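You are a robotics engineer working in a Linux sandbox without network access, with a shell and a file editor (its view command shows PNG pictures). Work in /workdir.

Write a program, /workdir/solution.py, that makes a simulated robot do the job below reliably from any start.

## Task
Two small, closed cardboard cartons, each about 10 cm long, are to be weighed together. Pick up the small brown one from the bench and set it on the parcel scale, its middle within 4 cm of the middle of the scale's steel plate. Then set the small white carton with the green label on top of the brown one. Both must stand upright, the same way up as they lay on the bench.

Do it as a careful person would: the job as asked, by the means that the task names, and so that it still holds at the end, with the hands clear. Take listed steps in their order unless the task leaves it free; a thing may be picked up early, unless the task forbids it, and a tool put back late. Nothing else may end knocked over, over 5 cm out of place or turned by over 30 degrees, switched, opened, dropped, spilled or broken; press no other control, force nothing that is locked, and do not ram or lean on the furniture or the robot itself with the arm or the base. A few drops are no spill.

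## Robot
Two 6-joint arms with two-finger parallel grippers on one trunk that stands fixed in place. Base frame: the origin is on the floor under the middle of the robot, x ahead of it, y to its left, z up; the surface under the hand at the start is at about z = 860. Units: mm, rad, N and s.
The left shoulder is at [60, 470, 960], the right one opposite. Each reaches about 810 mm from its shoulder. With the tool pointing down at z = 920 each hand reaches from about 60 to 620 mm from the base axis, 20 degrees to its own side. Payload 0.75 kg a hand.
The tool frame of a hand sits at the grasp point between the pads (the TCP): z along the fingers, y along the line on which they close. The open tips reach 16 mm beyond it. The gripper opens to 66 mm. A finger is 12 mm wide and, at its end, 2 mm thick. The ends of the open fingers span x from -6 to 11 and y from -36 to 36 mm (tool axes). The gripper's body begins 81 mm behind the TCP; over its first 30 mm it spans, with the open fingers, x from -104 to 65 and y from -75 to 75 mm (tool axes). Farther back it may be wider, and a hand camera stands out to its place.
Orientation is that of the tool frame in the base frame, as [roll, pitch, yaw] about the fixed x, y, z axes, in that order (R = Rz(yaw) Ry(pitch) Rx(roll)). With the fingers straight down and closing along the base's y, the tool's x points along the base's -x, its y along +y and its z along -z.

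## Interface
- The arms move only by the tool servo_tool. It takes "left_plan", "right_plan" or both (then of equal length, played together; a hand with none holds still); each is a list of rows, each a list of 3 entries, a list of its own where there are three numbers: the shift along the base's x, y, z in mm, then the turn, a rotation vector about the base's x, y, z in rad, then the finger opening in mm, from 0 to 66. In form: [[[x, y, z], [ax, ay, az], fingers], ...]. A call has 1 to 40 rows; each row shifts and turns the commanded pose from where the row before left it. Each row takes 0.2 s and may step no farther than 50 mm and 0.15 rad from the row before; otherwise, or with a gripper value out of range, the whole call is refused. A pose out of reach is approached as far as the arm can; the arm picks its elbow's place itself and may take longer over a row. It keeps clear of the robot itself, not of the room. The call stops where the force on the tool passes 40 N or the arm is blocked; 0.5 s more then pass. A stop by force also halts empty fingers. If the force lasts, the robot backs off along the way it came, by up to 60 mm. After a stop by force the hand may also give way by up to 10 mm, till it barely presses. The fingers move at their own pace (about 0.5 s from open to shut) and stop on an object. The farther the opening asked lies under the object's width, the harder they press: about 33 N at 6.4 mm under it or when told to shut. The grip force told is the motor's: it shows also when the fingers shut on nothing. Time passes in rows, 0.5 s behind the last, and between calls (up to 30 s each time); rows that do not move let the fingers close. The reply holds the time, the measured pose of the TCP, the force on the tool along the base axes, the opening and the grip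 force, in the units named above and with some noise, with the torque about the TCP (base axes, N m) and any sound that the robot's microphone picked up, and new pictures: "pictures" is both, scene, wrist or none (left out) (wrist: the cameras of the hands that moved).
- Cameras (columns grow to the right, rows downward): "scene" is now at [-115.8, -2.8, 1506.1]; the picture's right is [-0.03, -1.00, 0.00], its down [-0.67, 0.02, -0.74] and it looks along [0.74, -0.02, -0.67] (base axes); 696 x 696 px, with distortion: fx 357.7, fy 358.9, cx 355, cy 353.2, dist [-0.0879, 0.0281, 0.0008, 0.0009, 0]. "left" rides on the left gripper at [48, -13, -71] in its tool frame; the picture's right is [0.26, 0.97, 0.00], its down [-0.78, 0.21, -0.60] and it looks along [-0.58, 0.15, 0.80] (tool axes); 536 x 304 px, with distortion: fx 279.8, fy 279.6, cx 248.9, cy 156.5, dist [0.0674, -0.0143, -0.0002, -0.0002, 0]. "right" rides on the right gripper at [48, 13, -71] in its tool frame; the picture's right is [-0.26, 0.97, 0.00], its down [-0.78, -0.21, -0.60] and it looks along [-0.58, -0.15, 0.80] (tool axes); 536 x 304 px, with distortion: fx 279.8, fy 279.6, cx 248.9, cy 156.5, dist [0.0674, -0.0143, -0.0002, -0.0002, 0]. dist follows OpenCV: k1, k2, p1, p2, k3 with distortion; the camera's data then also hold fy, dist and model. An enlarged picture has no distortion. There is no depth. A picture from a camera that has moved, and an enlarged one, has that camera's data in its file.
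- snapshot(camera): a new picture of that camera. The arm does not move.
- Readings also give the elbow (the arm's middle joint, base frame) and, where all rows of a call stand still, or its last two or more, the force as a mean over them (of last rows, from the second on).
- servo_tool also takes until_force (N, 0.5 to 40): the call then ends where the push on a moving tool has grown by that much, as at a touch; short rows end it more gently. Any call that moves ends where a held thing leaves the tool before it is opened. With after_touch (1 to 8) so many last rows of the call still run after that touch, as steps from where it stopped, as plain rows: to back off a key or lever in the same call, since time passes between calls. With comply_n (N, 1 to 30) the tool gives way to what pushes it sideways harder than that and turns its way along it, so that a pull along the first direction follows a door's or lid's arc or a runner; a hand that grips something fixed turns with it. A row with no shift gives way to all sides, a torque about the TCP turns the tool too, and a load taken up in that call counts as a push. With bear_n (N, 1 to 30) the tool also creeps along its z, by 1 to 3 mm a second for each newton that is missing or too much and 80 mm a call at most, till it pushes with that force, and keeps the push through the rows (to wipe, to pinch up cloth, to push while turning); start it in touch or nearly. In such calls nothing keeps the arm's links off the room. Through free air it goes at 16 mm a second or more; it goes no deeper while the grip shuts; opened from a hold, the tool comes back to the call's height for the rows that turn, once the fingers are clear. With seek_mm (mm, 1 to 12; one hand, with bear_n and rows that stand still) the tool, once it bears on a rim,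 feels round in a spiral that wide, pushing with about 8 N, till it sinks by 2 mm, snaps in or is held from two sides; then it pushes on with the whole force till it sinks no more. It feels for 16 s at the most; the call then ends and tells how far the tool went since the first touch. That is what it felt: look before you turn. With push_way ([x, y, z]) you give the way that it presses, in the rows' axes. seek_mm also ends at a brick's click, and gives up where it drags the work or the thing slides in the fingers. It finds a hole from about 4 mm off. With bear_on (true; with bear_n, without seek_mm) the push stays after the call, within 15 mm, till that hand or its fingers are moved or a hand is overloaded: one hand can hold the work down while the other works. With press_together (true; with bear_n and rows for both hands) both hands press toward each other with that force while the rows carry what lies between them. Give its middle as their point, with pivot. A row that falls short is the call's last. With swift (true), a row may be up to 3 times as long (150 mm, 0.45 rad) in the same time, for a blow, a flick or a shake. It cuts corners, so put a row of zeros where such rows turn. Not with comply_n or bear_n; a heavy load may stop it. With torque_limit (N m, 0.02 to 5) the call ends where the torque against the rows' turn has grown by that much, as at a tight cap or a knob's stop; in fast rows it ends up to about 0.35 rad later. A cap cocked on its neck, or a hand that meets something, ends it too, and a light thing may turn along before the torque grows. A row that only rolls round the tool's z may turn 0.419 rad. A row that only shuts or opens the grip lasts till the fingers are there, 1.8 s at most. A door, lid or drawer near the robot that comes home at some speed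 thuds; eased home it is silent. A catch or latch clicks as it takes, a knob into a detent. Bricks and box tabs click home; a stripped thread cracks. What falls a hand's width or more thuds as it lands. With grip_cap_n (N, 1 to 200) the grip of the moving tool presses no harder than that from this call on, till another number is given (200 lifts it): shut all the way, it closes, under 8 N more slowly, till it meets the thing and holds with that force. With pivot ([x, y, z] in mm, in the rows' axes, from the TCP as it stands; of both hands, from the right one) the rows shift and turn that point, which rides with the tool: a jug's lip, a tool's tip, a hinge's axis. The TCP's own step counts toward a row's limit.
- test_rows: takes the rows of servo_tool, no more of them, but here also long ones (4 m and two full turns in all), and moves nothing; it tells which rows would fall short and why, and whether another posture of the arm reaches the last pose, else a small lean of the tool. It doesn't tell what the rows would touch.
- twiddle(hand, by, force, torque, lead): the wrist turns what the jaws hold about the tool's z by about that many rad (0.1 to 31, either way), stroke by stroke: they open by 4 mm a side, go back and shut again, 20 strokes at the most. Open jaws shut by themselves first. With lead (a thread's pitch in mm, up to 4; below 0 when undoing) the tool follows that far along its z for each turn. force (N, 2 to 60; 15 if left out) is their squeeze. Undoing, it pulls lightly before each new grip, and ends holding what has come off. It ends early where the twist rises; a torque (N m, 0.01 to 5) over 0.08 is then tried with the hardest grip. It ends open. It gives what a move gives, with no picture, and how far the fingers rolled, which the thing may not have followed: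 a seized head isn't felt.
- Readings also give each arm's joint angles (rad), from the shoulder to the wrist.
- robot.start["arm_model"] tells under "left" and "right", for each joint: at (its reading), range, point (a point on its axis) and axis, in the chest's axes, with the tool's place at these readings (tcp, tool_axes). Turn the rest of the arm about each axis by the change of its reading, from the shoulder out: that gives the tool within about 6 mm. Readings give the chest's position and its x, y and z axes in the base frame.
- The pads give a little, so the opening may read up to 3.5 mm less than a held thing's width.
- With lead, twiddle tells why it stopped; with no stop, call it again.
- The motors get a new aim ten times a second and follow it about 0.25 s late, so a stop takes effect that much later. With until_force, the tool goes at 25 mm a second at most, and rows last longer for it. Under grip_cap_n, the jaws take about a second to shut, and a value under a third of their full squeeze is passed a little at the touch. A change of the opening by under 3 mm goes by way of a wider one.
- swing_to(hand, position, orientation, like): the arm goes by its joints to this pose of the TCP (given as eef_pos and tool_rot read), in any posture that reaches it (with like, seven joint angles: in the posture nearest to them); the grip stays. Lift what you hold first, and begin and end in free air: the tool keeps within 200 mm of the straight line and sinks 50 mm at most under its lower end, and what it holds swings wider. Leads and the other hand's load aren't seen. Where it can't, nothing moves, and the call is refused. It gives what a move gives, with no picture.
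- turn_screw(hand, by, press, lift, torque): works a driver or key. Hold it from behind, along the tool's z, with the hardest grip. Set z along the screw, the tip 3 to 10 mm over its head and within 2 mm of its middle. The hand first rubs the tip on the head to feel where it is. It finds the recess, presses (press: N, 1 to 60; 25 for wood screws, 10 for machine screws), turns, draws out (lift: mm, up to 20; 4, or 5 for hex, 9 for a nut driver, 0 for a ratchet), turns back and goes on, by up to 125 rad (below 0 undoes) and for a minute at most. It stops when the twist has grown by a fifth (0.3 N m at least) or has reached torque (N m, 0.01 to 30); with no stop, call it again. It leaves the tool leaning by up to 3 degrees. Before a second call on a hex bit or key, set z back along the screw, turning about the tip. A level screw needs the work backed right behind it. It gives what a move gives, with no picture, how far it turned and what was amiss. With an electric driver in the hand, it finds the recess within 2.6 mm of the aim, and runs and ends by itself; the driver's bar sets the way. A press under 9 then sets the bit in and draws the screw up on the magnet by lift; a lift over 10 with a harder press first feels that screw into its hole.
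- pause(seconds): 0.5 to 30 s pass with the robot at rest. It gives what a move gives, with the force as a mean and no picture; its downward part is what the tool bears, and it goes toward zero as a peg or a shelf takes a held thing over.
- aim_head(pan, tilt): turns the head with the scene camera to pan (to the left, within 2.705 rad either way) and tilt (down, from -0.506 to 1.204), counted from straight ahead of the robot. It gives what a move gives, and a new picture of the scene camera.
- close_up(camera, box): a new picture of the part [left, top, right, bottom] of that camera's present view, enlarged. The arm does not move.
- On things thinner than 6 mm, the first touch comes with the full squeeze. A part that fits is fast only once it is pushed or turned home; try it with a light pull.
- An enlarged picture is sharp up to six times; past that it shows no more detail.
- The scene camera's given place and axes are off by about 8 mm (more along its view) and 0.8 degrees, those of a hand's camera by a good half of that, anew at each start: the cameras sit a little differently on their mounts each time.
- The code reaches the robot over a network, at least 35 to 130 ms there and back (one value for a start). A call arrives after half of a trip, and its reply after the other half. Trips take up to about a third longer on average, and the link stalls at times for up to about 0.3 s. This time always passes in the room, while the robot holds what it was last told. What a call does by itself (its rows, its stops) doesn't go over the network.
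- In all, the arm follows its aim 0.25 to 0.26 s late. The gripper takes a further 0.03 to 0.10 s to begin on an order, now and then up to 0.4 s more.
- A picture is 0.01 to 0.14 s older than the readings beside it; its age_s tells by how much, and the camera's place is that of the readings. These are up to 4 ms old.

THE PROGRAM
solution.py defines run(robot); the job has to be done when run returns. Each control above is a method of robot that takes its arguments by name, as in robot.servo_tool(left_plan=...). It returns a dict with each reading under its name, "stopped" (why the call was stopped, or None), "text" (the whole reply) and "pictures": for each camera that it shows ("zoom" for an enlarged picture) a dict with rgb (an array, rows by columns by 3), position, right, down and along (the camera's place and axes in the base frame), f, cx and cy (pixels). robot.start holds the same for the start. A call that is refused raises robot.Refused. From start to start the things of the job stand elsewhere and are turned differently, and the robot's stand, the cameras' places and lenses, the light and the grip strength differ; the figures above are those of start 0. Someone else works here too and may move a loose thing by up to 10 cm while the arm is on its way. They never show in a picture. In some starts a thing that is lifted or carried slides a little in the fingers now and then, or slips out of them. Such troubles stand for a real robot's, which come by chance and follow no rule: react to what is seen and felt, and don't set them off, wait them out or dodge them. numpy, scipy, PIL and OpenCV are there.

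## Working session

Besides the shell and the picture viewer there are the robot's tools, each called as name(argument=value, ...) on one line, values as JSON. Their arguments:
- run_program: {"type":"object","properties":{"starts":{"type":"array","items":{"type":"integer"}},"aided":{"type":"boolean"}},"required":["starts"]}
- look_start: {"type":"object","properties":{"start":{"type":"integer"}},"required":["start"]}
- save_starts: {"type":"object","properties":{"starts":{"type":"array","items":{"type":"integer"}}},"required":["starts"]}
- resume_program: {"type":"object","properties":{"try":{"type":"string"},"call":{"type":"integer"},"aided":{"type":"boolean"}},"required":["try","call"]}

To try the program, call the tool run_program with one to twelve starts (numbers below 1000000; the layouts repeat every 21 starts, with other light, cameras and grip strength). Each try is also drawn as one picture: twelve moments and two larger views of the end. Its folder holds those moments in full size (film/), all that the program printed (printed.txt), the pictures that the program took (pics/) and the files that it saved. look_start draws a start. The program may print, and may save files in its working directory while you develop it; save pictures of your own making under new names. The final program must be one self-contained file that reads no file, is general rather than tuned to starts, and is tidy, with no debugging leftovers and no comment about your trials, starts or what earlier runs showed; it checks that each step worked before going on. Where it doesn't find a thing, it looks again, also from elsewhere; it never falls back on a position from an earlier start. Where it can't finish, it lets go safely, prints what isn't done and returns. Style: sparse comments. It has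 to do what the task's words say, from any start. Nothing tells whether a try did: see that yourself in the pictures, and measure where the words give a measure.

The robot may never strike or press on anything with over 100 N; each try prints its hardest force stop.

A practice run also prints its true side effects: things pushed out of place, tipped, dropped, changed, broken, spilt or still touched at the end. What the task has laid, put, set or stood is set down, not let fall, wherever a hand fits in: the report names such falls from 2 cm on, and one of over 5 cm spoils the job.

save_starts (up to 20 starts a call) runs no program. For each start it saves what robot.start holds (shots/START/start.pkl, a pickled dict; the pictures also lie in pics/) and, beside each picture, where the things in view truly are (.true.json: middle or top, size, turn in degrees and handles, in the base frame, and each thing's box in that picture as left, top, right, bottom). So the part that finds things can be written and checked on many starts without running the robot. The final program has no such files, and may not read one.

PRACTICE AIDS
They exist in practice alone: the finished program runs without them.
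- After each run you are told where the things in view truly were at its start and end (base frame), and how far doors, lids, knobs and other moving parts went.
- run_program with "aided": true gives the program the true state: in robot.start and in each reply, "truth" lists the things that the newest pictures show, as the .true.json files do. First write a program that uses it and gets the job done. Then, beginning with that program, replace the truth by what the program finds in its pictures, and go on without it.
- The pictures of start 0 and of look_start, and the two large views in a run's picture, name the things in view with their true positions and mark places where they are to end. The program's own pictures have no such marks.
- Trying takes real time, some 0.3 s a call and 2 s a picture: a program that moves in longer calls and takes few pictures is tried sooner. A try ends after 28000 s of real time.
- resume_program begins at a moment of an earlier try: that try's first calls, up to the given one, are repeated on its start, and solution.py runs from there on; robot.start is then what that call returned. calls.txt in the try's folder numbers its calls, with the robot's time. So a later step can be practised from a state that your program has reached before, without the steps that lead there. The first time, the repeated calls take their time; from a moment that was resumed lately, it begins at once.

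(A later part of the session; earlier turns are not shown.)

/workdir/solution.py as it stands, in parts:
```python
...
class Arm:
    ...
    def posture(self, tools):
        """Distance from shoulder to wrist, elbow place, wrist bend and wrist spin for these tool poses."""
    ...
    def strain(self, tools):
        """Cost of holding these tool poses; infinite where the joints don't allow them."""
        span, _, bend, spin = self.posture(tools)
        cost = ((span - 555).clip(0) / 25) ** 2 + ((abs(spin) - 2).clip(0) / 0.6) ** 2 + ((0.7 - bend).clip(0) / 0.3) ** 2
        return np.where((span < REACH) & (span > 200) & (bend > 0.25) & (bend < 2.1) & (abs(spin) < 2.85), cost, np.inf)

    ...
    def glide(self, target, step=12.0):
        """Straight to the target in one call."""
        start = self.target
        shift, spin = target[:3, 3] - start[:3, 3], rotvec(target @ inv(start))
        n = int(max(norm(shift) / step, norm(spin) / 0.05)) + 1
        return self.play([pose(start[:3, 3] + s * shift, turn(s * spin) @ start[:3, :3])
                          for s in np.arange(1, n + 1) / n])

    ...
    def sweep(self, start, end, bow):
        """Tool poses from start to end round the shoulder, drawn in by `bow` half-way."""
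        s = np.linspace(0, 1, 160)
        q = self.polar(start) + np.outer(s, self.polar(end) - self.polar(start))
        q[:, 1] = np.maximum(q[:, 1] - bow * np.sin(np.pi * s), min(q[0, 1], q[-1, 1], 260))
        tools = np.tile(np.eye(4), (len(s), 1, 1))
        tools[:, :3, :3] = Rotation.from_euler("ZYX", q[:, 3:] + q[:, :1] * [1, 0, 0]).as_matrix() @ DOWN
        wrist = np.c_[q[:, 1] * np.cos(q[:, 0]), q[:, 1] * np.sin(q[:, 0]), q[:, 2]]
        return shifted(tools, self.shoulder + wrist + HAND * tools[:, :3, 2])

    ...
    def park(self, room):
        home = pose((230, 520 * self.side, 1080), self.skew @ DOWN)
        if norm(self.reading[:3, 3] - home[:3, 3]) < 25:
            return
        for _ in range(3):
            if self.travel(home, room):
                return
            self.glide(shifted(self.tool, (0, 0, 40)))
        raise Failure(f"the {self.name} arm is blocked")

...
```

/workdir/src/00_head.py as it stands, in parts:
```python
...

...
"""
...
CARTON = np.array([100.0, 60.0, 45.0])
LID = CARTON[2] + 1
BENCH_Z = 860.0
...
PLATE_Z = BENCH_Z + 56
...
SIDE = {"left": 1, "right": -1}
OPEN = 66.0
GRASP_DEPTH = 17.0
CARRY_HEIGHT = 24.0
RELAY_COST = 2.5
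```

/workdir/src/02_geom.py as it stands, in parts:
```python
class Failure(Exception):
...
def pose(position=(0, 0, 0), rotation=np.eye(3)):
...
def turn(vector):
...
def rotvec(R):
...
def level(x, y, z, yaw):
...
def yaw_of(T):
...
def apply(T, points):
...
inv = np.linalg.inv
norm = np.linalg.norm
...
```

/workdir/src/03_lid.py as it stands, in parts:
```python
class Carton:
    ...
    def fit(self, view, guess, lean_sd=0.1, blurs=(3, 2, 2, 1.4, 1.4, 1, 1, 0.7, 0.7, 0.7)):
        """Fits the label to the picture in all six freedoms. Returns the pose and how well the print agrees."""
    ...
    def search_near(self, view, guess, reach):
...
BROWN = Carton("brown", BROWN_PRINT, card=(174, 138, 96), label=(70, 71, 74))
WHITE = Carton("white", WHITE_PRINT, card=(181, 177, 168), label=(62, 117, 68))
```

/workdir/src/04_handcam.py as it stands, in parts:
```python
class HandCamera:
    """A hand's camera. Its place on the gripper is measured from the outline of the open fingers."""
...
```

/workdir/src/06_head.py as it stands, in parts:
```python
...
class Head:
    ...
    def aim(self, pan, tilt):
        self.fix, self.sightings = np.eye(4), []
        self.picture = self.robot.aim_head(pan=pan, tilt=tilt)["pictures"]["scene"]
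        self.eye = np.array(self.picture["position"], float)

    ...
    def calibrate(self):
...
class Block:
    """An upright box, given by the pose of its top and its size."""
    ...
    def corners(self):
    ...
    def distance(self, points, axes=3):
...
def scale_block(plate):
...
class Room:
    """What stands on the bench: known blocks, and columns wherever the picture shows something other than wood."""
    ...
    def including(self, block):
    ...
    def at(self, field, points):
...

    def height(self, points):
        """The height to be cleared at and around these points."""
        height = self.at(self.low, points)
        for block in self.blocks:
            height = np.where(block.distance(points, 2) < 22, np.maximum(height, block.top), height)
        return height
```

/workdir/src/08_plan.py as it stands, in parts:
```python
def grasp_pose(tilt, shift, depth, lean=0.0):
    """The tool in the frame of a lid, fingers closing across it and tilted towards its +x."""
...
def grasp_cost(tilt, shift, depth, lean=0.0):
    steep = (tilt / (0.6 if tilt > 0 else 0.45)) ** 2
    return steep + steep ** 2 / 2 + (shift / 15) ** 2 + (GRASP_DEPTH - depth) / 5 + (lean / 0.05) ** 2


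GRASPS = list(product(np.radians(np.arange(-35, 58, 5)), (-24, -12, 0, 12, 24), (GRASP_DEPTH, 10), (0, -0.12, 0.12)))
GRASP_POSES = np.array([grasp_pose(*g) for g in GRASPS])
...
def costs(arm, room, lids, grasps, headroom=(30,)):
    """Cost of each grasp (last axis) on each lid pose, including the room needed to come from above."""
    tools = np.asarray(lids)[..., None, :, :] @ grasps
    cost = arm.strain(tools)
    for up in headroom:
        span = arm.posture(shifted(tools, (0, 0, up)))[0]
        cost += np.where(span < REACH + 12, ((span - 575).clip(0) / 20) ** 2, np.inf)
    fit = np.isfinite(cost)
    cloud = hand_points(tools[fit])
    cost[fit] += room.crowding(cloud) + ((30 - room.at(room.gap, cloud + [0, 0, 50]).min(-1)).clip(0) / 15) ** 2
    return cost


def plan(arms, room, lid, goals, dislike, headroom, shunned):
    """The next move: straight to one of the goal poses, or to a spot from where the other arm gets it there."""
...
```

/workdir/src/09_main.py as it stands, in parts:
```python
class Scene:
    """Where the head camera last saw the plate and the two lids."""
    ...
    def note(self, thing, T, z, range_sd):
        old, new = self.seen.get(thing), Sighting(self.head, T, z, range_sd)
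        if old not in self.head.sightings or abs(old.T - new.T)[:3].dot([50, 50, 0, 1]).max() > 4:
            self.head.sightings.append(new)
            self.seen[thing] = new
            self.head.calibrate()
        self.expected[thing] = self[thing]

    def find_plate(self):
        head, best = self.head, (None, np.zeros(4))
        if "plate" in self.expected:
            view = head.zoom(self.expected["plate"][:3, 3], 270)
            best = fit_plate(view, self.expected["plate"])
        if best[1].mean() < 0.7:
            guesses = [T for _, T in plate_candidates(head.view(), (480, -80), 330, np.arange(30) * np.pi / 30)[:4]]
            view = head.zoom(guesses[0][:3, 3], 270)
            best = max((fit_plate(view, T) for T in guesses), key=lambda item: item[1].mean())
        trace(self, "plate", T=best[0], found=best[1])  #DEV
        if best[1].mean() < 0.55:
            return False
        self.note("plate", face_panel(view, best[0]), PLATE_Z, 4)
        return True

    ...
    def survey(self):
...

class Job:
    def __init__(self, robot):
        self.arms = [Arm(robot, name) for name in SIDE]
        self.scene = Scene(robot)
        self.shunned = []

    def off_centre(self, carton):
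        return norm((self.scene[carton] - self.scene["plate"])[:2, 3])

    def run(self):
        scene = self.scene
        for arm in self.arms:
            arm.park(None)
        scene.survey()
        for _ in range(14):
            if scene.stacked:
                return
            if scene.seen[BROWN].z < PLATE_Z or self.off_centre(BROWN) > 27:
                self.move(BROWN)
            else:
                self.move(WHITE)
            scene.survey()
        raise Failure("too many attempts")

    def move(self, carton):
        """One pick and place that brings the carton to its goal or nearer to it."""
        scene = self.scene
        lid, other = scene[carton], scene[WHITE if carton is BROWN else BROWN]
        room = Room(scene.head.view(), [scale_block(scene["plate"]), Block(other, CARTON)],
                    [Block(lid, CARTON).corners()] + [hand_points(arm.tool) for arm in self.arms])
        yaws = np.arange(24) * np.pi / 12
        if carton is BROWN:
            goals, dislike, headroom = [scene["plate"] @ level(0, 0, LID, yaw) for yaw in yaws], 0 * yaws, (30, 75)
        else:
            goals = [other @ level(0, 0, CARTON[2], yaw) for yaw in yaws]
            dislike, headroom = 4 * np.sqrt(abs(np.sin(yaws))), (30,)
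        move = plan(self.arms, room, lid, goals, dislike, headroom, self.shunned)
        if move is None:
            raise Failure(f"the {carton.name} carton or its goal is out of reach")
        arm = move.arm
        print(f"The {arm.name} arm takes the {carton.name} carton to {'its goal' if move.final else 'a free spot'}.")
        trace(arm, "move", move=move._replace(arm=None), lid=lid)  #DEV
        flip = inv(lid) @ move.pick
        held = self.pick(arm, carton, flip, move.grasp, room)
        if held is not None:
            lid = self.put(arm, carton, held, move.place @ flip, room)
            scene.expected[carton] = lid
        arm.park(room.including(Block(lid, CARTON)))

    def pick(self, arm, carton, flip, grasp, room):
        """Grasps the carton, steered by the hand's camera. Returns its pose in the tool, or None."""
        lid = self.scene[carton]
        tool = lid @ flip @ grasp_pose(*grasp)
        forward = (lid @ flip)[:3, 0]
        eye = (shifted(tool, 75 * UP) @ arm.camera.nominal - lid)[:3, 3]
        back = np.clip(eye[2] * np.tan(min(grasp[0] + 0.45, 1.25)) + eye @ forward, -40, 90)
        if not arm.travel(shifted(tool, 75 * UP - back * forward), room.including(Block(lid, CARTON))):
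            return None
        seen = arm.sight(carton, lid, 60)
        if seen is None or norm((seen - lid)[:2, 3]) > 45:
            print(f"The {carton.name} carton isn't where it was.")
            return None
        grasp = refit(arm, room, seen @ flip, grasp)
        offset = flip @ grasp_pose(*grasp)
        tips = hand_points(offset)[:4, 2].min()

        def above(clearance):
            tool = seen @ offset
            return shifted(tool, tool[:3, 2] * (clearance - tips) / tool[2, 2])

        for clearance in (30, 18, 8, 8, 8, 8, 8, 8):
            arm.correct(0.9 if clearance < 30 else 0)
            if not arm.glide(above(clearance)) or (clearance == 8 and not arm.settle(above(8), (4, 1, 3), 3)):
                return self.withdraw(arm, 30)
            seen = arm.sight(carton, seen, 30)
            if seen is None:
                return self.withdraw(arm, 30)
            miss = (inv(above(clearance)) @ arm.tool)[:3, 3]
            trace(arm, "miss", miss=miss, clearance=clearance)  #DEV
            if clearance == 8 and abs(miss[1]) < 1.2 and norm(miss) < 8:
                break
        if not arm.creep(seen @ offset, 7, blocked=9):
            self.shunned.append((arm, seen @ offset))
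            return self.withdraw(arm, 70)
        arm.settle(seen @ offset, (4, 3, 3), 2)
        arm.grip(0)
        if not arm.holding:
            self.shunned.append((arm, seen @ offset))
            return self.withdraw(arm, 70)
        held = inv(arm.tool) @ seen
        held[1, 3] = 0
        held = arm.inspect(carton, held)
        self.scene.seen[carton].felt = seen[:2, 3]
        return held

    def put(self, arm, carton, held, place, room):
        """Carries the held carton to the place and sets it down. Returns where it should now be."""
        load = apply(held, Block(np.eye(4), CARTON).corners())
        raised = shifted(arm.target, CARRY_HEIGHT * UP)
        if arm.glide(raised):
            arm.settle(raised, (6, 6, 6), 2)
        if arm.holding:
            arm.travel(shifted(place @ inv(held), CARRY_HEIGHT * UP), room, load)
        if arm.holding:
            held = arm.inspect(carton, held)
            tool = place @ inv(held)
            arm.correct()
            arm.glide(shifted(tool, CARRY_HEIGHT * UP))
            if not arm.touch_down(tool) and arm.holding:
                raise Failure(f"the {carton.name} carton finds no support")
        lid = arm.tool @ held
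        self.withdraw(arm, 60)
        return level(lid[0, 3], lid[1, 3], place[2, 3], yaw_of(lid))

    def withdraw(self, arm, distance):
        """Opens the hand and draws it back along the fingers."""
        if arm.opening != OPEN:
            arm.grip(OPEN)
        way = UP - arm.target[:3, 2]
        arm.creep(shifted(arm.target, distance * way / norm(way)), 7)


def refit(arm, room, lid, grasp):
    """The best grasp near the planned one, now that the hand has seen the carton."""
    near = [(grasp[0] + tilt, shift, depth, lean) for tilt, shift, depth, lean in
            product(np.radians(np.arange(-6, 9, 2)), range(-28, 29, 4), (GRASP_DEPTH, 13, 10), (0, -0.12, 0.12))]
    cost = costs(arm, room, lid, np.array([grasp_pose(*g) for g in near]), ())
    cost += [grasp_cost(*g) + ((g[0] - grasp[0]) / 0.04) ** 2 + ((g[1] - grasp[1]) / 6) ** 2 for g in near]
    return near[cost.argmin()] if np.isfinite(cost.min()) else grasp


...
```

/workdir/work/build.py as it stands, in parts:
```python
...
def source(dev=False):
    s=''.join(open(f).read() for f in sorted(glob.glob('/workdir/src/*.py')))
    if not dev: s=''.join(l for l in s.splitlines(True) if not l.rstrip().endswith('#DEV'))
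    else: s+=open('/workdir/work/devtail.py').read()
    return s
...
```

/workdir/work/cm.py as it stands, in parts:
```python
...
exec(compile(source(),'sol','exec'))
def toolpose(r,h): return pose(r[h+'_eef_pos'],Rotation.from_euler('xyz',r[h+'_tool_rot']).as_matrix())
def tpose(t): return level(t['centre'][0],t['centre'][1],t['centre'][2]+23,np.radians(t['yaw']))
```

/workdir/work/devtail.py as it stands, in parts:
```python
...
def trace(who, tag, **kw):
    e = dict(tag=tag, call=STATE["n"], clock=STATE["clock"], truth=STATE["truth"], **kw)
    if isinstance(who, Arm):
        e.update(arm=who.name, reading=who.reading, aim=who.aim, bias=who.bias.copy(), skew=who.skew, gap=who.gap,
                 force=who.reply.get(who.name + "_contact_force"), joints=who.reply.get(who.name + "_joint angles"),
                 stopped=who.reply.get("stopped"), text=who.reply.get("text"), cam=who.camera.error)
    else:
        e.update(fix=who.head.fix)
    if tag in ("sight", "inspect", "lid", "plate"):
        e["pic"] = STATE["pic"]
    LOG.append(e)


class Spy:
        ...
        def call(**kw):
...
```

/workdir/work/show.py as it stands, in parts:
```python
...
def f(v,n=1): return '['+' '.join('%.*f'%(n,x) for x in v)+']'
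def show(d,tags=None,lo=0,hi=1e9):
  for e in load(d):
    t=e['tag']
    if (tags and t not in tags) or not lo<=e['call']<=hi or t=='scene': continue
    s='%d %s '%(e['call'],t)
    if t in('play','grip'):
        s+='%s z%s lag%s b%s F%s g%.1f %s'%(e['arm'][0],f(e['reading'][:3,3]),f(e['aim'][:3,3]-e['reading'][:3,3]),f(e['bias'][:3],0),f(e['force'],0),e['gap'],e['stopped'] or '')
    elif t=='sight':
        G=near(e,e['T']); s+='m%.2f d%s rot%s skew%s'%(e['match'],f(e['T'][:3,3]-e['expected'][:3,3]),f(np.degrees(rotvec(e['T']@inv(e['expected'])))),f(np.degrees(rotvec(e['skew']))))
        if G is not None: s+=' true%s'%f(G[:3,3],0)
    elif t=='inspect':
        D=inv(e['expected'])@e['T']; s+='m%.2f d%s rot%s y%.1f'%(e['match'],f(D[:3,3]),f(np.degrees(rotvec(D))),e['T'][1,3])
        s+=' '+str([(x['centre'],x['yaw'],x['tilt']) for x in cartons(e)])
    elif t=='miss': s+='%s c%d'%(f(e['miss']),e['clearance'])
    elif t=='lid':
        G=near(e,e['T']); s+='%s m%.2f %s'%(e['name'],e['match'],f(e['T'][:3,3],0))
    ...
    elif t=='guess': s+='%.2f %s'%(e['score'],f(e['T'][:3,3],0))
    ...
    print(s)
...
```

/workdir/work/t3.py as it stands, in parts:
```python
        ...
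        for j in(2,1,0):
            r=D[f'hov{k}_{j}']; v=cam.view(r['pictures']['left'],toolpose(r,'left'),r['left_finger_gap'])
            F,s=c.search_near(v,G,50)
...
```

View /workdir/work/m.png

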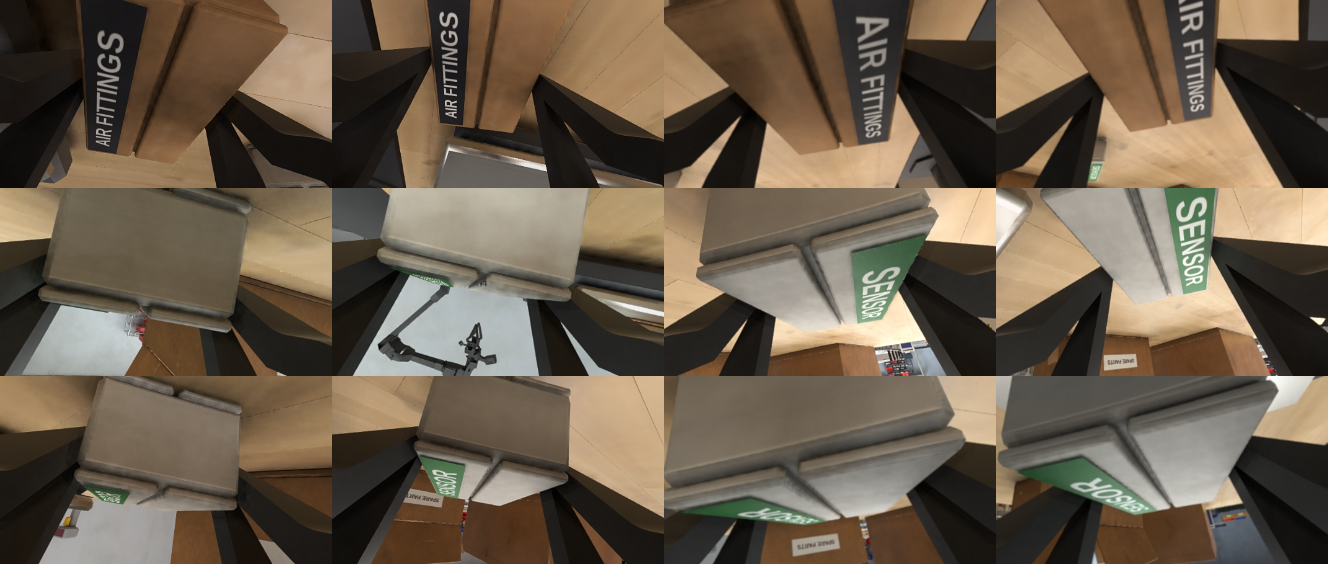

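```bash
cd /workdir && cat > src/07_arm.py <<'E'


DOWN = np.diag([-1.0, 1.0, -1.0])
UP = np.array([0.0, 0.0, 1.0])
UPPER_ARM, FOREARM, HAND = 305.9, 300.0, 200.0
REACH = 601.0
STRETCHED = 0.8
SLACK_LIMITS = np.array([[-0.03, -0.075, -0.06, -0.06, -0.06, -0.06], [0.03, 0.035, 0.05, 0.06, 0.06, 0.06]])
HAND_POINTS = np.array(
    [(x, s * min(35.5 + 0.42 * (14 - z), 66), z) for z in (16, 0, -15, -30, -45, -60) for s in (1, -1)
     for x in (9 + 0.2 * (14 - z), -1 - 0.36 * (14 - z))]
    + list(product((-35, 35), (-75, -25, 25, 75), (-81, -111)))
    + [(x, y, z) for x, z in ((65, -65), (65, -90), (-70, -88), (-104, -95), (-104, -135)) for y in (-25, 25)]
    + list(product((-35, 35), (-35, 35), (-160, -230))), float)


def hand_points(tools, points=HAND_POINTS):
    return points @ np.swapaxes(tools[..., :3, :3], -1, -2) + tools[..., None, :3, 3]


def shifted(T, shift):
    T = T.copy()
    T[..., :3, 3] += shift
    return T


def in_turns(path):
    """Near full stretch, the friction of a rising shoulder and a folding elbow reads as 40 N, so they take turns."""
    fold = path[0][2]
    for i, (start, end) in enumerate(zip(path, path[1:]), 2):
        if fold > STRETCHED or end[2] < fold + 0.003 or end[1] > start[1]:
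            fold = end[2]
            yield end
            continue
        for q in np.linspace(start, end, int(abs(end[2] - start[2]) / 0.06) + 2)[1:]:
            yield np.r_[q[0], q[1] - 0.004, fold - 0.004, q[3:]]
            if q[2] > fold + 0.03 or i == len(path):
                yield np.r_[q[:2], fold, q[3:]]
                yield q
                fold = q[2]


class Linkage:
    """The geometry of one arm. Poses are true ones as far as known; `skew` is how the hand is off its readings."""

    def __init__(self, side):
        self.shoulder = np.array([60.0, 470.0 * side, 960.0])
        self.skew = np.eye(3)

    def as_read(self, tools):
        tools = tools.copy()
        tools[..., :3, :3] = self.skew.T @ tools[..., :3, :3]
        return tools

    def wrist(self, readings):
        return readings[..., :3, 3] - HAND * readings[..., :3, 2] - self.shoulder

    def span(self, tools):
        return norm(self.wrist(self.as_read(tools)), axis=-1)

    def joints(self, readings):
        """Angles of base, shoulder, elbow, forearm roll, wrist bend and wrist spin."""
        x, y, z = np.moveaxis(self.wrist(readings), -1, 0)
        fold = np.arccos(np.clip((x * x + y * y + z * z - UPPER_ARM ** 2 - FOREARM ** 2) / (2 * UPPER_ARM * FOREARM), -1, 1))
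        pitch = np.arctan2(np.hypot(x, y), z) - np.arctan2(FOREARM * np.sin(fold), UPPER_ARM + FOREARM * np.cos(fold))
        azimuth = np.arctan2(y, x)
        ca, sa, c, s = [f(angle)[..., None] for angle in (azimuth, pitch + fold) for f in (np.cos, np.sin)]
        x, y, z = np.moveaxis(readings[..., :3, :3], -2, 0)
        x, y = ca * x + sa * y, ca * y - sa * x
        x, z = c * x - s * z, s * x + c * z
        return np.stack([azimuth, pitch, fold, np.arctan2(y[..., 2], x[..., 2]), np.arccos(z[..., 2].clip(-1, 1)),
                         np.arctan2(z[..., 1], -z[..., 0])], -1)

    def pose_at(self, q):
        upper = Rotation.from_euler("ZY", q[:2]).as_matrix()
        fore = upper @ turn([0, q[2], 0])
        hand = fore @ Rotation.from_euler("ZYZ", q[3:]).as_matrix()
        return pose(self.shoulder + (UPPER_ARM * upper + FOREARM * fore + HAND * hand)[:, 2], hand)

    def strain(self, tools):
        """Cost of holding these tool poses; infinite where the joints don't allow them."""
        span, q = self.span(tools), self.joints(self.as_read(tools))
        bend, spin = q[..., 4], abs(q[..., 5])
        cost = ((span - 535).clip(0) / 22) ** 2 + ((spin - 2).clip(0) / 0.6) ** 2 + ((0.7 - bend).clip(0) / 0.3) ** 2
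        return np.where((span < REACH) & (span > 200) & (bend > 0.25) & (bend < 2.1) & (spin < 2.85), cost, np.inf)

    def within_reach(self, tools):
        wrist = self.wrist(self.as_read(tools))
        out = norm(wrist[..., :2], axis=-1, keepdims=True)
        excess = (out - np.sqrt(REACH ** 2 - wrist[..., 2:] ** 2)).clip(0)
        return shifted(tools, -wrist * [1, 1, 0] * excess / out)

    def polar(self, T):
        wrist = self.wrist(T)
        azimuth = np.arctan2(wrist[1], wrist[0])
        angles = Rotation.from_matrix(turn([0, 0, -azimuth]) @ T[:3, :3] @ DOWN).as_euler("ZYX")
        return np.r_[azimuth, norm(wrist[:2]), wrist[2], angles]

    def sweep(self, start, end, bow):
        """Tool poses from start to end round the shoulder, drawn in by `bow` half-way."""
        s = np.linspace(0, 1, 160)
        q = self.polar(start) + np.outer(s, self.polar(end) - self.polar(start))
        q[:, 1] = np.maximum(q[:, 1] - bow * np.sin(np.pi * s), min(q[0, 1], q[-1, 1], 260))
        tools = np.tile(np.eye(4), (len(s), 1, 1))
        tools[:, :3, :3] = Rotation.from_euler("ZYX", q[:, 3:] + q[:, :1] * [1, 0, 0]).as_matrix() @ DOWN
        wrist = np.c_[q[:, 1] * np.cos(q[:, 0]), q[:, 1] * np.sin(q[:, 0]), q[:, 2]]
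        return shifted(tools, self.shoulder + wrist + HAND * tools[:, :3, 2])

    def route(self, start, end, room, load=np.zeros((0, 3))):
        """A way between two poses that rises over low things and passes tall ones."""
        if room is None:
            return self.sweep(start, end, 0)
        points = np.vstack([HAND_POINTS, load])
        routes = []
        for bow in (0, 50, 100, 160):
            tools = self.sweep(start, end, bow)
            cloud = hand_points(tools, points)
            lift = (room.height(cloud) + CLEARANCE - cloud[..., 2]).max(1).clip(0)
            run = np.r_[0, np.cumsum(norm(np.diff(cloud[..., :2], axis=0), axis=2).max(1))]
            lift = (lift - 1.2 * (abs(run - run[:, None]) - 12).clip(0)).max(1)
            tools = self.within_reach(shifted(tools, np.outer(lift, UP)))
            gap = room.at(room.gap, hand_points(tools, points)).min(1)
            rise, fall = [self.within_reach(shifted(np.tile(T, (20, 1, 1)), np.outer(np.linspace(0, up, 20), UP)))
                          for T, up in ((start, lift[0]), (end, lift[-1]))]
            routes.append((((45 - gap).clip(0) ** 2).mean() + bow / 5 + lift.mean() / 2,
                           np.concatenate([rise, tools, fall[::-1]])))
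        return min(routes, key=lambda item: item[0])[1]


class Arm(Linkage):
    """Drives one arm. `slack` is how far each joint's command has to lead it, turning down and turning up."""

    def __init__(self, robot, name):
        super().__init__(SIDE[name])
        self.robot, self.name = robot, name
        self.home = pose((230, 520 * SIDE[name], 1080), DOWN)
        self.camera = HandCamera(SIDE[name])
        self.slack = np.array([[-0.005, -0.022, -0.012, 0, 0, 0], [0.005, 0.006, 0.006, 0, 0, 0]])
        self.opening = OPEN
        self.read(robot.start)
        self.restart()
        self.camera.view(robot.start["pictures"][name], self.tool, self.gap)

    def read(self, reply):
        self.reply = reply
        self.reading = pose(reply[self.name + "_eef_pos"],
                            Rotation.from_euler("xyz", reply[self.name + "_tool_rot"]).as_matrix())
        self.gap = reply[self.name + "_finger_gap"]

    def restart(self):
        self.command, self.aim, self.sense = self.reading, self.reading, np.full(6, 0.5)

    @property
    def tool(self):
        return pose(self.reading[:3, 3], self.skew @ self.reading[:3, :3])

    @property
    def target(self):
        return pose(self.aim[:3, 3], self.skew @ self.aim[:3, :3])

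    @property
    def lag(self):
        return (self.aim - self.reading)[:3, 3]

    @property
    def holding(self):
        return self.opening == 0 and abs(self.gap - CARTON[1] + 1.5) < 5

    def send(self, rows, **options):
        self.read(self.robot.servo_tool(**{self.name + "_plan": rows}, **options))
        trace(self, "play" if np.any(rows[0][0]) else "grip")  #DEV
        if self.reply["stopped"]:
            print(f"The {self.name} arm {self.reply['stopped']}")
            self.restart()
        return not self.reply["stopped"]

    def stand(self, rows, **options):
        self.send([[[0, 0, 0], [0, 0, 0], self.opening]] * rows, **options)

    def grip(self, opening):
        self.opening = opening
        self.stand(4)

    def play(self, tools, pressing=np.zeros(3)):
        """Moves through the poses and learns the slack, except along `pressing`. Returns whether all rows ran."""
        aims = self.as_read(self.within_reach(np.asarray(tools)))
        path = self.joints(np.concatenate([[self.reading], aims]))
        rows, last = [], path[0].copy()
        for q in in_turns(path) if self.holding else path[1:]:
            turning = abs(q - last) > 0.0015
            self.sense[turning], last[turning] = (q > last)[turning], q[turning]
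            command = self.pose_at(q + self.slack[0] * (1 - self.sense) + self.slack[1] * self.sense)
            shift, spin = (command - self.command)[:3, 3], rotvec(command @ inv(self.command))
            n = int(max(norm(shift) / 48, norm(spin) / 0.14)) + 1
            rows += [[(shift / n).tolist(), (spin / n).tolist(), self.opening]] * n
            self.command = command
        self.aim = aims[-1]
        if not all(self.send(rows[first:first + 40]) for first in range(0, len(rows), 40)):
            return False
        short = path[-1] - self.joints(shifted(self.reading, pressing * (self.lag @ pressing)))
        telling = (abs(self.joints(self.reading) - path[0]) > 0.001) | (short * (self.sense - 0.5) > 0)
        self.slack = np.clip(self.slack + 0.8 * short * telling * [1 - self.sense, self.sense], *SLACK_LIMITS)
        return True

    def glide(self, target, step=12.0, pressing=np.zeros(3)):
        """Straight to the target in one call."""
        start = self.target
        shift, spin = (target - start)[:3, 3], rotvec(target @ inv(start))
        n = int(max(norm(shift) / step, norm(spin) / 0.05)) + 1
        return self.play([pose(start[:3, 3] + s * shift, turn(s * spin) @ start[:3, :3])
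                          for s in np.arange(1, n + 1) / n], pressing)

    def settle(self, target, tolerance, tries):
        """Goes to the target, and again until the hand is within the tolerance, given in tool axes."""
        for _ in range(tries):
            if not self.glide(target):
                return False
            if (abs(self.lag @ target[:3, :3]) < tolerance).all():
                break
        return True

    def press_on(self, target, step):
        """Straight to the target in steps. Returns False as soon as something holds the hand back."""
        shift = (target - self.target)[:3, 3]
        way, n = shift / norm(shift), int(norm(shift) / step) + 1
        free = np.clip(self.lag @ way, -3, 3)
        return all(self.glide(shifted(target, -shift * left / n), pressing=way) and self.lag @ way < free + 7
                   for left in range(n - 1, -1, -1))

    def relax(self):
        self.sense[:] = 0.5
        self.play([self.tool])

    def follow(self, tools, speed, spin, longest=np.inf):
        """Along the poses, or the first `longest` rows' worth of them. Returns whether their end was reached."""
        turns = Rotation.from_matrix(tools[1:, :3, :3] @ np.swapaxes(tools[:-1, :3, :3], 1, 2)).magnitude()
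        time = np.r_[0, np.cumsum(np.maximum(norm(np.diff(tools[:, :3, 3], axis=0), axis=1) / speed, turns / spin))]
        end = time[-1] if time[-1] < 1.5 * longest else longest
        s = np.linspace(0, np.pi, int(end * np.pi / 2) + 3)[1:]
        rows = np.searchsorted(time, end * (1 - np.cos(s)) / 2).clip(0, len(tools) - 1)
        return self.play(tools[rows]) and end == time[-1]

    def travel(self, end, room):
        return self.follow(self.route(self.target, end, room), 42, 0.13)

    def park(self, room):
        for _ in range(3):
            if norm((self.reading - self.home)[:3, 3]) < 25 or self.travel(self.home, room):
                return
            self.glide(shifted(self.tool, 40 * UP))
        raise Failure(f"the {self.name} arm is blocked")

    def look(self):
        self.stand(1, pictures="wrist")
        return self.camera.view(self.reply["pictures"][self.name], self.tool, self.gap)

    def sight(self, carton, expected, reach):
        """Finds a carton of known orientation in the hand's picture and learns the hand's skew from it."""
        view = self.look()
        T, match = carton.fit(view, expected, 0.025) if reach < 40 else (None, 0)
        if match < 0.9:
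            T, match = carton.search_near(view, expected, reach)
        error = expected[:3, :3] @ T[:3, :3].T
        trace(self, "sight", match=match, T=T, expected=expected)  #DEV
        if match < 0.8 or norm(rotvec(error @ self.skew)) > 0.25:
            return None
        self.skew = error @ self.skew
        return pose(self.reading[:3, 3] + error @ (T - self.reading)[:3, 3], expected[:3, :3])

    def inspect(self, carton, held):
        """The held carton's pose in the tool. It is measured anew where its label shows, since it may slide."""
        view = self.look()
        best = held, 0.7
        for slide in (0, 6, 12, 18, 24):
            T, match = carton.fit(view, self.tool @ held @ pose(-slide * UP), 0.06)
            T = inv(self.tool) @ T
            if match > best[1] and abs(T[1, 3]) < 3 and abs(T[1, 1]) > 0.985:
                best = T, match
            if best[1] > 0.88:
                break
        trace(self, "inspect", match=best[1], T=best[0], expected=held)  #DEV
        return best[0]
E
python - <<'E'
s=open('/workdir/src/00_head.py').read()
s=s.replace("GRASP_DEPTH = 17.0\nCARRY_HEIGHT = 24.0\n","GRASP_DEPTH = 19.0\nCLEARANCE = 32.0\n")
open('/workdir/src/00_head.py','w').write(s)
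s=open('/workdir/src/08_plan.py').read()
s=s.replace("span = arm.posture(shifted(tools, (0, 0, up)))[0]","span = arm.span(shifted(tools, up * UP))").replace("(span - 575).clip(0) / 20","(span - 560).clip(0) / 22")
s=s.replace("(GRASP_DEPTH, 10), (0, -0.12","(GRASP_DEPTH, 12), (0, -0.12").replace("(GRASP_DEPTH - depth) / 5","(GRASP_DEPTH - depth) / 4")
open('/workdir/src/08_plan.py','w').write(s)
s=open('/workdir/src/09_main.py').read()
a=s.index("class Job:"); b=s.index("def refit(")
s=s[:a]+'''class Job:
    def __init__(self, robot):
        self.arms = [Arm(robot, name) for name in SIDE]
        self.scene = Scene(robot)
        self.shunned = []

    def run(self):
        scene = self.scene
        for arm in self.arms:
            arm.park(None)
        scene.survey()
        for _ in range(16):
            if scene.stacked and norm((inv(scene[BROWN]) @ scene[WHITE])[:2, 3] / [22, 16]) < 1:
                return
            on_scale = scene.seen[BROWN].z > PLATE_Z and norm((scene[BROWN] - scene["plate"])[:2, 3]) < 27
            self.move(WHITE if on_scale or scene.stacked else BROWN)
        raise Failure("too many attempts")

    def room(self, carton):
        """The bench as it is without this carton."""
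        scene = self.scene
        blocks = [scale_block(scene["plate"]), Block(scene[WHITE if carton is BROWN else BROWN], CARTON)]
        ignored = [Block(scene[carton], CARTON).corners()] + [hand_points(arm.home) for arm in self.arms]
        return Room(scene.head.view(), blocks, ignored)

    def move(self, carton):
        """One pick and place that brings the carton to its goal or nearer to it, and a new survey."""
        scene, room = self.scene, self.room(carton)
        lid, sighting = scene[carton], scene.seen[carton]
        yaws = np.arange(24) * np.pi / 12
        if carton is BROWN:
            base, rise, dislike, headroom = "plate", LID, 0 * yaws, (30, 75)
        else:
            base, rise, dislike, headroom = BROWN, CARTON[2], 4 * np.sqrt(abs(np.sin(yaws))), (30,)
        goals = [scene[base] @ level(0, 0, rise, yaw) for yaw in yaws]
        move = plan(self.arms, room, lid, goals, dislike, headroom, self.shunned)
        if move is None:
            raise Failure(f"the {carton.name} carton or its goal is out of reach")
        arm, flip = move.arm, inv(lid) @ move.pick
        place = inv(scene[base]) @ move.place @ flip
        print(f"The {arm.name} arm takes the {carton.name} carton to {'its goal' if move.final else 'a free spot'}.")
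        trace(arm, "move", move=move._replace(arm=None), lid=lid)  #DEV
        seen = self.look_at(arm, carton, lid, flip, move.grasp, room)
        held = None
        if seen is not None and norm((seen - lid)[:2, 3]) < 28:
            scene.feel(sighting, seen)
            room = self.room(carton)
            held = self.pick(arm, carton, seen, flip, refit(arm, room, seen @ flip, move.grasp))
        else:
            print(f"The {carton.name} carton isn't where it was expected.")
        if held is not None:
            lid = scene.expected[carton] = self.put(arm, carton, held, [scene[base] @ place, seen], room)
        arm.park(room.including(Block(lid, CARTON)))
        scene.survey()
        if scene.seen[carton] is sighting:
            if seen is not None and sighting.felt is None:
                scene.feel(sighting, seen)
            else:
                self.shunned.append((arm, move.pick @ grasp_pose(*move.grasp)))

    def look_at(self, arm, carton, lid, flip, grasp, room):
        """Brings the hand's camera over the lid. Returns the lid's pose as seen from there, or None."""
        tool = shifted(lid @ flip @ grasp_pose(*grasp), 85 * UP)
        forward = (lid @ flip)[:3, 0]
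        eye = (tool @ arm.camera.nominal - lid)[:3, 3]
        back = np.clip(eye[2] * np.tan(min(grasp[0] + 0.45, 1.2)) + eye @ forward, -40, 80)
        if arm.travel(shifted(tool, -back * forward), room.including(Block(lid, CARTON))):
            return arm.sight(carton, lid, 60)
        return None

    def pick(self, arm, carton, lid, flip, grasp):
        """Grasps the carton, steered by the hand's camera. Returns its pose in the tool, or None."""
        offset = flip @ grasp_pose(*grasp)
        way = way_out(offset)
        tips = hand_points(offset)[:4, 2].min()
        for clearance in (30, 18) + (8,) * 6:
            above = shifted(offset, way * (clearance - tips) / way[2])
            if not arm.settle(lid @ above, (4, 1, 4), 3 if clearance == 8 else 1):
                return self.let_go(arm, 30)
            lid = arm.sight(carton, lid, 30)
            if lid is None:
                return self.let_go(arm, 30)
            miss = (inv(lid @ above) @ arm.tool)[:3, 3]
            trace(arm, "miss", miss=miss, clearance=clearance)  #DEV
            if clearance == 8 and abs(miss[1]) < 1.2 and norm(miss) < 6:
                break
        if not arm.press_on(lid @ offset, 8):
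            print(f"The fingers don't get round the {carton.name} carton.")
            return self.let_go(arm, 70)
        arm.grip(0)
        if not arm.holding:
            print(f"The fingers missed the {carton.name} carton.")
            return self.let_go(arm, 70)
        held = inv(arm.tool) @ lid
        held[1, 3] = 0
        return arm.inspect(carton, held)

    def carry(self, arm, carton, held, place, room):
        """Carries the carton to above the place in stages. Returns whether it got there, and its pose in the tool."""
        for _ in range(12):
            load = apply(held, Block(np.eye(4), CARTON).corners())
            way = arm.route(arm.target, shifted(place @ inv(held), CLEARANCE * UP), room, load)
            arrived = arm.follow(way, 24, 0.1, longest=5)
            if not arm.holding:
                break
            held = arm.inspect(carton, held)
            if arrived:
                return True, held
        return False, held

    def put(self, arm, carton, held, places, room):
        """Sets the held carton down on the first of the places that it gets to. Returns where it should now be."""
        arm.settle(shifted(arm.target, CLEARANCE * UP), 8, 2)
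        for place in places:
            if not arm.holding:
                break
            arrived, held = self.carry(arm, carton, held, place, room)
            if arrived:
                arm.settle(shifted(place @ inv(held), 16 * UP), 2.5, 3)
                break
        if arm.holding:
            arm.press_on(shifted(arm.target, (BENCH_Z + LID - 35 - (arm.target @ held)[2, 3]) * UP), 4)
            arm.relax()
        else:
            print(f"The {carton.name} carton slipped out.")
        lid = arm.tool @ held
        self.let_go(arm, 60)
        return level(lid[0, 3], lid[1, 3], room.height(lid[None, :3, 3], 0)[0] + LID, yaw_of(lid))

    def let_go(self, arm, distance):
        """Opens the hand and draws it back."""
        if arm.opening != OPEN:
            arm.grip(OPEN)
        start = arm.target
        for out in np.r_[5:40:9, distance]:
            arm.glide(shifted(start, min(out, distance) * way_out(start)))


def way_out(tool):
    way = UP - tool[:3, 2]
    return way / norm(way)


'''+s[b:]
s=s.replace("(GRASP_DEPTH, 13, 10)","(GRASP_DEPTH, 15, 12)")
s=s.replace("""    def find_plate(self):""","""    def feel(self, sighting, T):
        sighting.felt = T[:2, 3]
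        self.head.calibrate()

    def find_plate(self):""")
s=s.replace("abs(old.T - new.T)[:3].dot([50, 50, 0, 1]).max() > 4","abs(old.T - new.T)[:3].dot([50, 50, 0, 1]).max() > 6")
open('/workdir/src/09_main.py','w').write(s)
s=open('/workdir/src/06_head.py').read()
s=s.replace("def height(self, points):","def height(self, points, margin=22):").replace("block.distance(points, 2) < 22","block.distance(points, 2) < margin")
open('/workdir/src/06_head.py','w').write(s)
s=open('/workdir/work/devtail.py').read()
s=s.replace("bias=who.bias.copy()","slack=who.slack.copy(), sense=who.sense.copy()")
open('/workdir/work/devtail.py','w').write(s)
s=open('/workdir/work/show.py').read()
s=s.replace("b%s F%s","s%s F%s").replace("f(e['bias'][:3],0)","' '.join('%s%.0f/%.0f'%('-o+'[int(k*2)],a*1e3,b*1e3) for k,a,b in zip(e['sense'],*e['slack']))")
open('/workdir/work/show.py','w').write(s)
E
python work/build.py dev; python - <<'E'
import sys; sys.path.insert(0,'/workdir/work')
from cm import *
st=pickle.load(open('shots/0/start.pkl','rb'))
for h in SIDE:
    L=Linkage(SIDE[h]); T=toolpose(st,h); q=L.joints(T); print(q,st[h+'_joint angles'],abs(L.pose_at(q)-T).max())
E
python work/t5.py | cut -c1-200 | sed 's/ l0.0//g; s/ [0-9.]*s\( \|$\)/ /g'
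```

```text
[-0.86  0.21  1.15  0.    1.79 -0.86] [0.859, 0.017, 0.0, 1.34, 0.0, 1.792, 0.857] 1.1368683772161603e-13
[1.08 0.64 0.76 0.   1.75 1.08] [1.079, 0.449, 0.0, 0.955, 0.0, 1.752, 1.075] 1.1368683772161603e-13
0  | bL c7.9 t0 s0 d19 (290,90,-90) | bR c1.7 t20 s0 d19 (396,-200,0) | wL c7.1 t10 s0 d19 (290,90,-105) | wR c1.5 t20 s0 d19 (396,-200,0) 
1  | bL c6.4 t5 s0 d19 (380,60,29) | bR c2.7 t35 s0 d19 (630,-175,32) | wL c17.6 t55 s-12 d19 (380,30,-90) | wR c2.9 t40 s0 d19 (630,-175,32) 
2  | bL c8.6 t20 s0 d19 (320,120,-135) | bR c2.7 t35 s-12 d19 (543,-92,14) | wL c18.9 t55 s-24 d19 (320,120,-135) | wR c2.7 t35 s-12 d19 (543,-92,14) 
3  | bR c3.7 t40 s0 d19 (540,-150,90) | wL c13.2 t45 s-12 d19 (320,120,-90) | wR c3.0 t40 s0 d19 (540,-150,90) 
4  | bL c5.0 t0 s0 d19 (290,60,-90) | bR c0.8 t15 s0 d19 (440,-188,-62) | wL c4.6 t0 s0 d19 (320,60,-90) | wR c1.0 t20 s0 d19 (440,-188,-62) 
5  | bL c11.5 t20 s0 d19 (290,90,-90) | bR c2.1 t20 s-12 d19 (400,-140,-47) | wL c7.0 t50 s-12 d19 (400,-140,-47) 
6  | bL c7.1 t0 s0 d19 (290,120,-105) | bR c1.7 t30 s0 d19 (524,-117,9) | wL c20.4 t50 s0 d19 (290,120,-105) | wR c1.7 t30 s0 d19 (524,-117,9) 
7  | bL c4.5 t0 s0 d19 (320,30,29) | bR c0.7 t15 s0 d19 (457,-196,-67) | wL c5.1 t10 s0 d19 (320,60,-90) | wR c1.0 t20 s0 d19 (457,-196,112) 
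8  | bL c6.3 t45 s-12 d19 (466,-94,-60) | wL c17.1 t45 s-12 d12 (466,-94,-60) 
9  | bL c6.9 t0 s0 d19 (290,60,-90) | bR c2.4 t35 s0 d19 (561,-76,39) | wL c8.9 t30 s0 d19 (320,150,-120) | wR c3.4 t40 s0 d19 (561,-76,39) 
10  | bL c7.6 t0 s0 d19 (290,90,-105) | bR c1.2 t25 s0 d19 (485,-161,9) | wL c6.3 t10 s0 d19 (320,120,-120) | wR c2.1 t35 s0 d19 (485,-161,9) 
11  | bL c7.7 t0 s0 d19 (350,90,-150) | bR c4.0 t40 s-12 d19 (601,-73,31) | wL c9.8 t30 s0 d19 (350,90,29) | wR c4.4 t45 s-12 d19 (601,-73,31) 
12  | bL c5.9 t0 s0 d19 (290,60,-75) | bR c1.1 t-20 s0 d19 (416,-171,-82) | wL c6.7 t15 s0 d19 (320,90,-105) | wR c1.4 t25 s0 d19 (416,-171,97) 
13  | bL c4.8 t45 s-12 d19 (480,-67,-58) | wL c6.5 t45 s-12 d19 (480,-67,-58) 
14  | bR c1.9 t30 s0 d19 (498,-131,92) | wL c6.8 t20 s0 d19 (320,120,-120) | wR c2.1 t35 s0 d19 (498,-131,92) 
15  | bL c5.4 t0 s0 d19 (320,90,-105) | bR c1.6 t30 s0 d19 (552,-127,21) | wL c6.5 t20 s0 d19 (320,90,-105) | wR c1.6 t30 s0 d19 (552,-127,21) 
16  | bR c4.0 t40 s-12 d19 (397,-113,86) | wL c8.1 t50 s0 d19 (397,-113,-79) 
17  | bL c5.9 t0 s0 d19 (320,60,-105) | bR c0.9 t20 s0 d19 (504,-169,-19) | wL c9.3 t35 s0 d19 (320,60,-105) | wR c1.0 t20 s0 d19 (504,-169,-19) 
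18  | bL c4.3 t40 s-12 d19 (487,-38,-55) | wL c5.0 t45 s0 d19 (487,-38,-55) 
19  | bL c5.2 t0 s0 d19 (350,60,-120) | bR c1.5 t25 s0 d19 (552,-124,34) | wL c5.7 t15 s0 d19 (350,60,-105) | wR c1.6 t30 s0 d19 (552,-124,34) 
20  | bR c4.8 t45 s-12 d19 (493,-134,-26) | wL c6.8 t20 s0 d19 (320,120,-105) | wR c2.2 t35 s0 d19 (493,-134,-26) 
```

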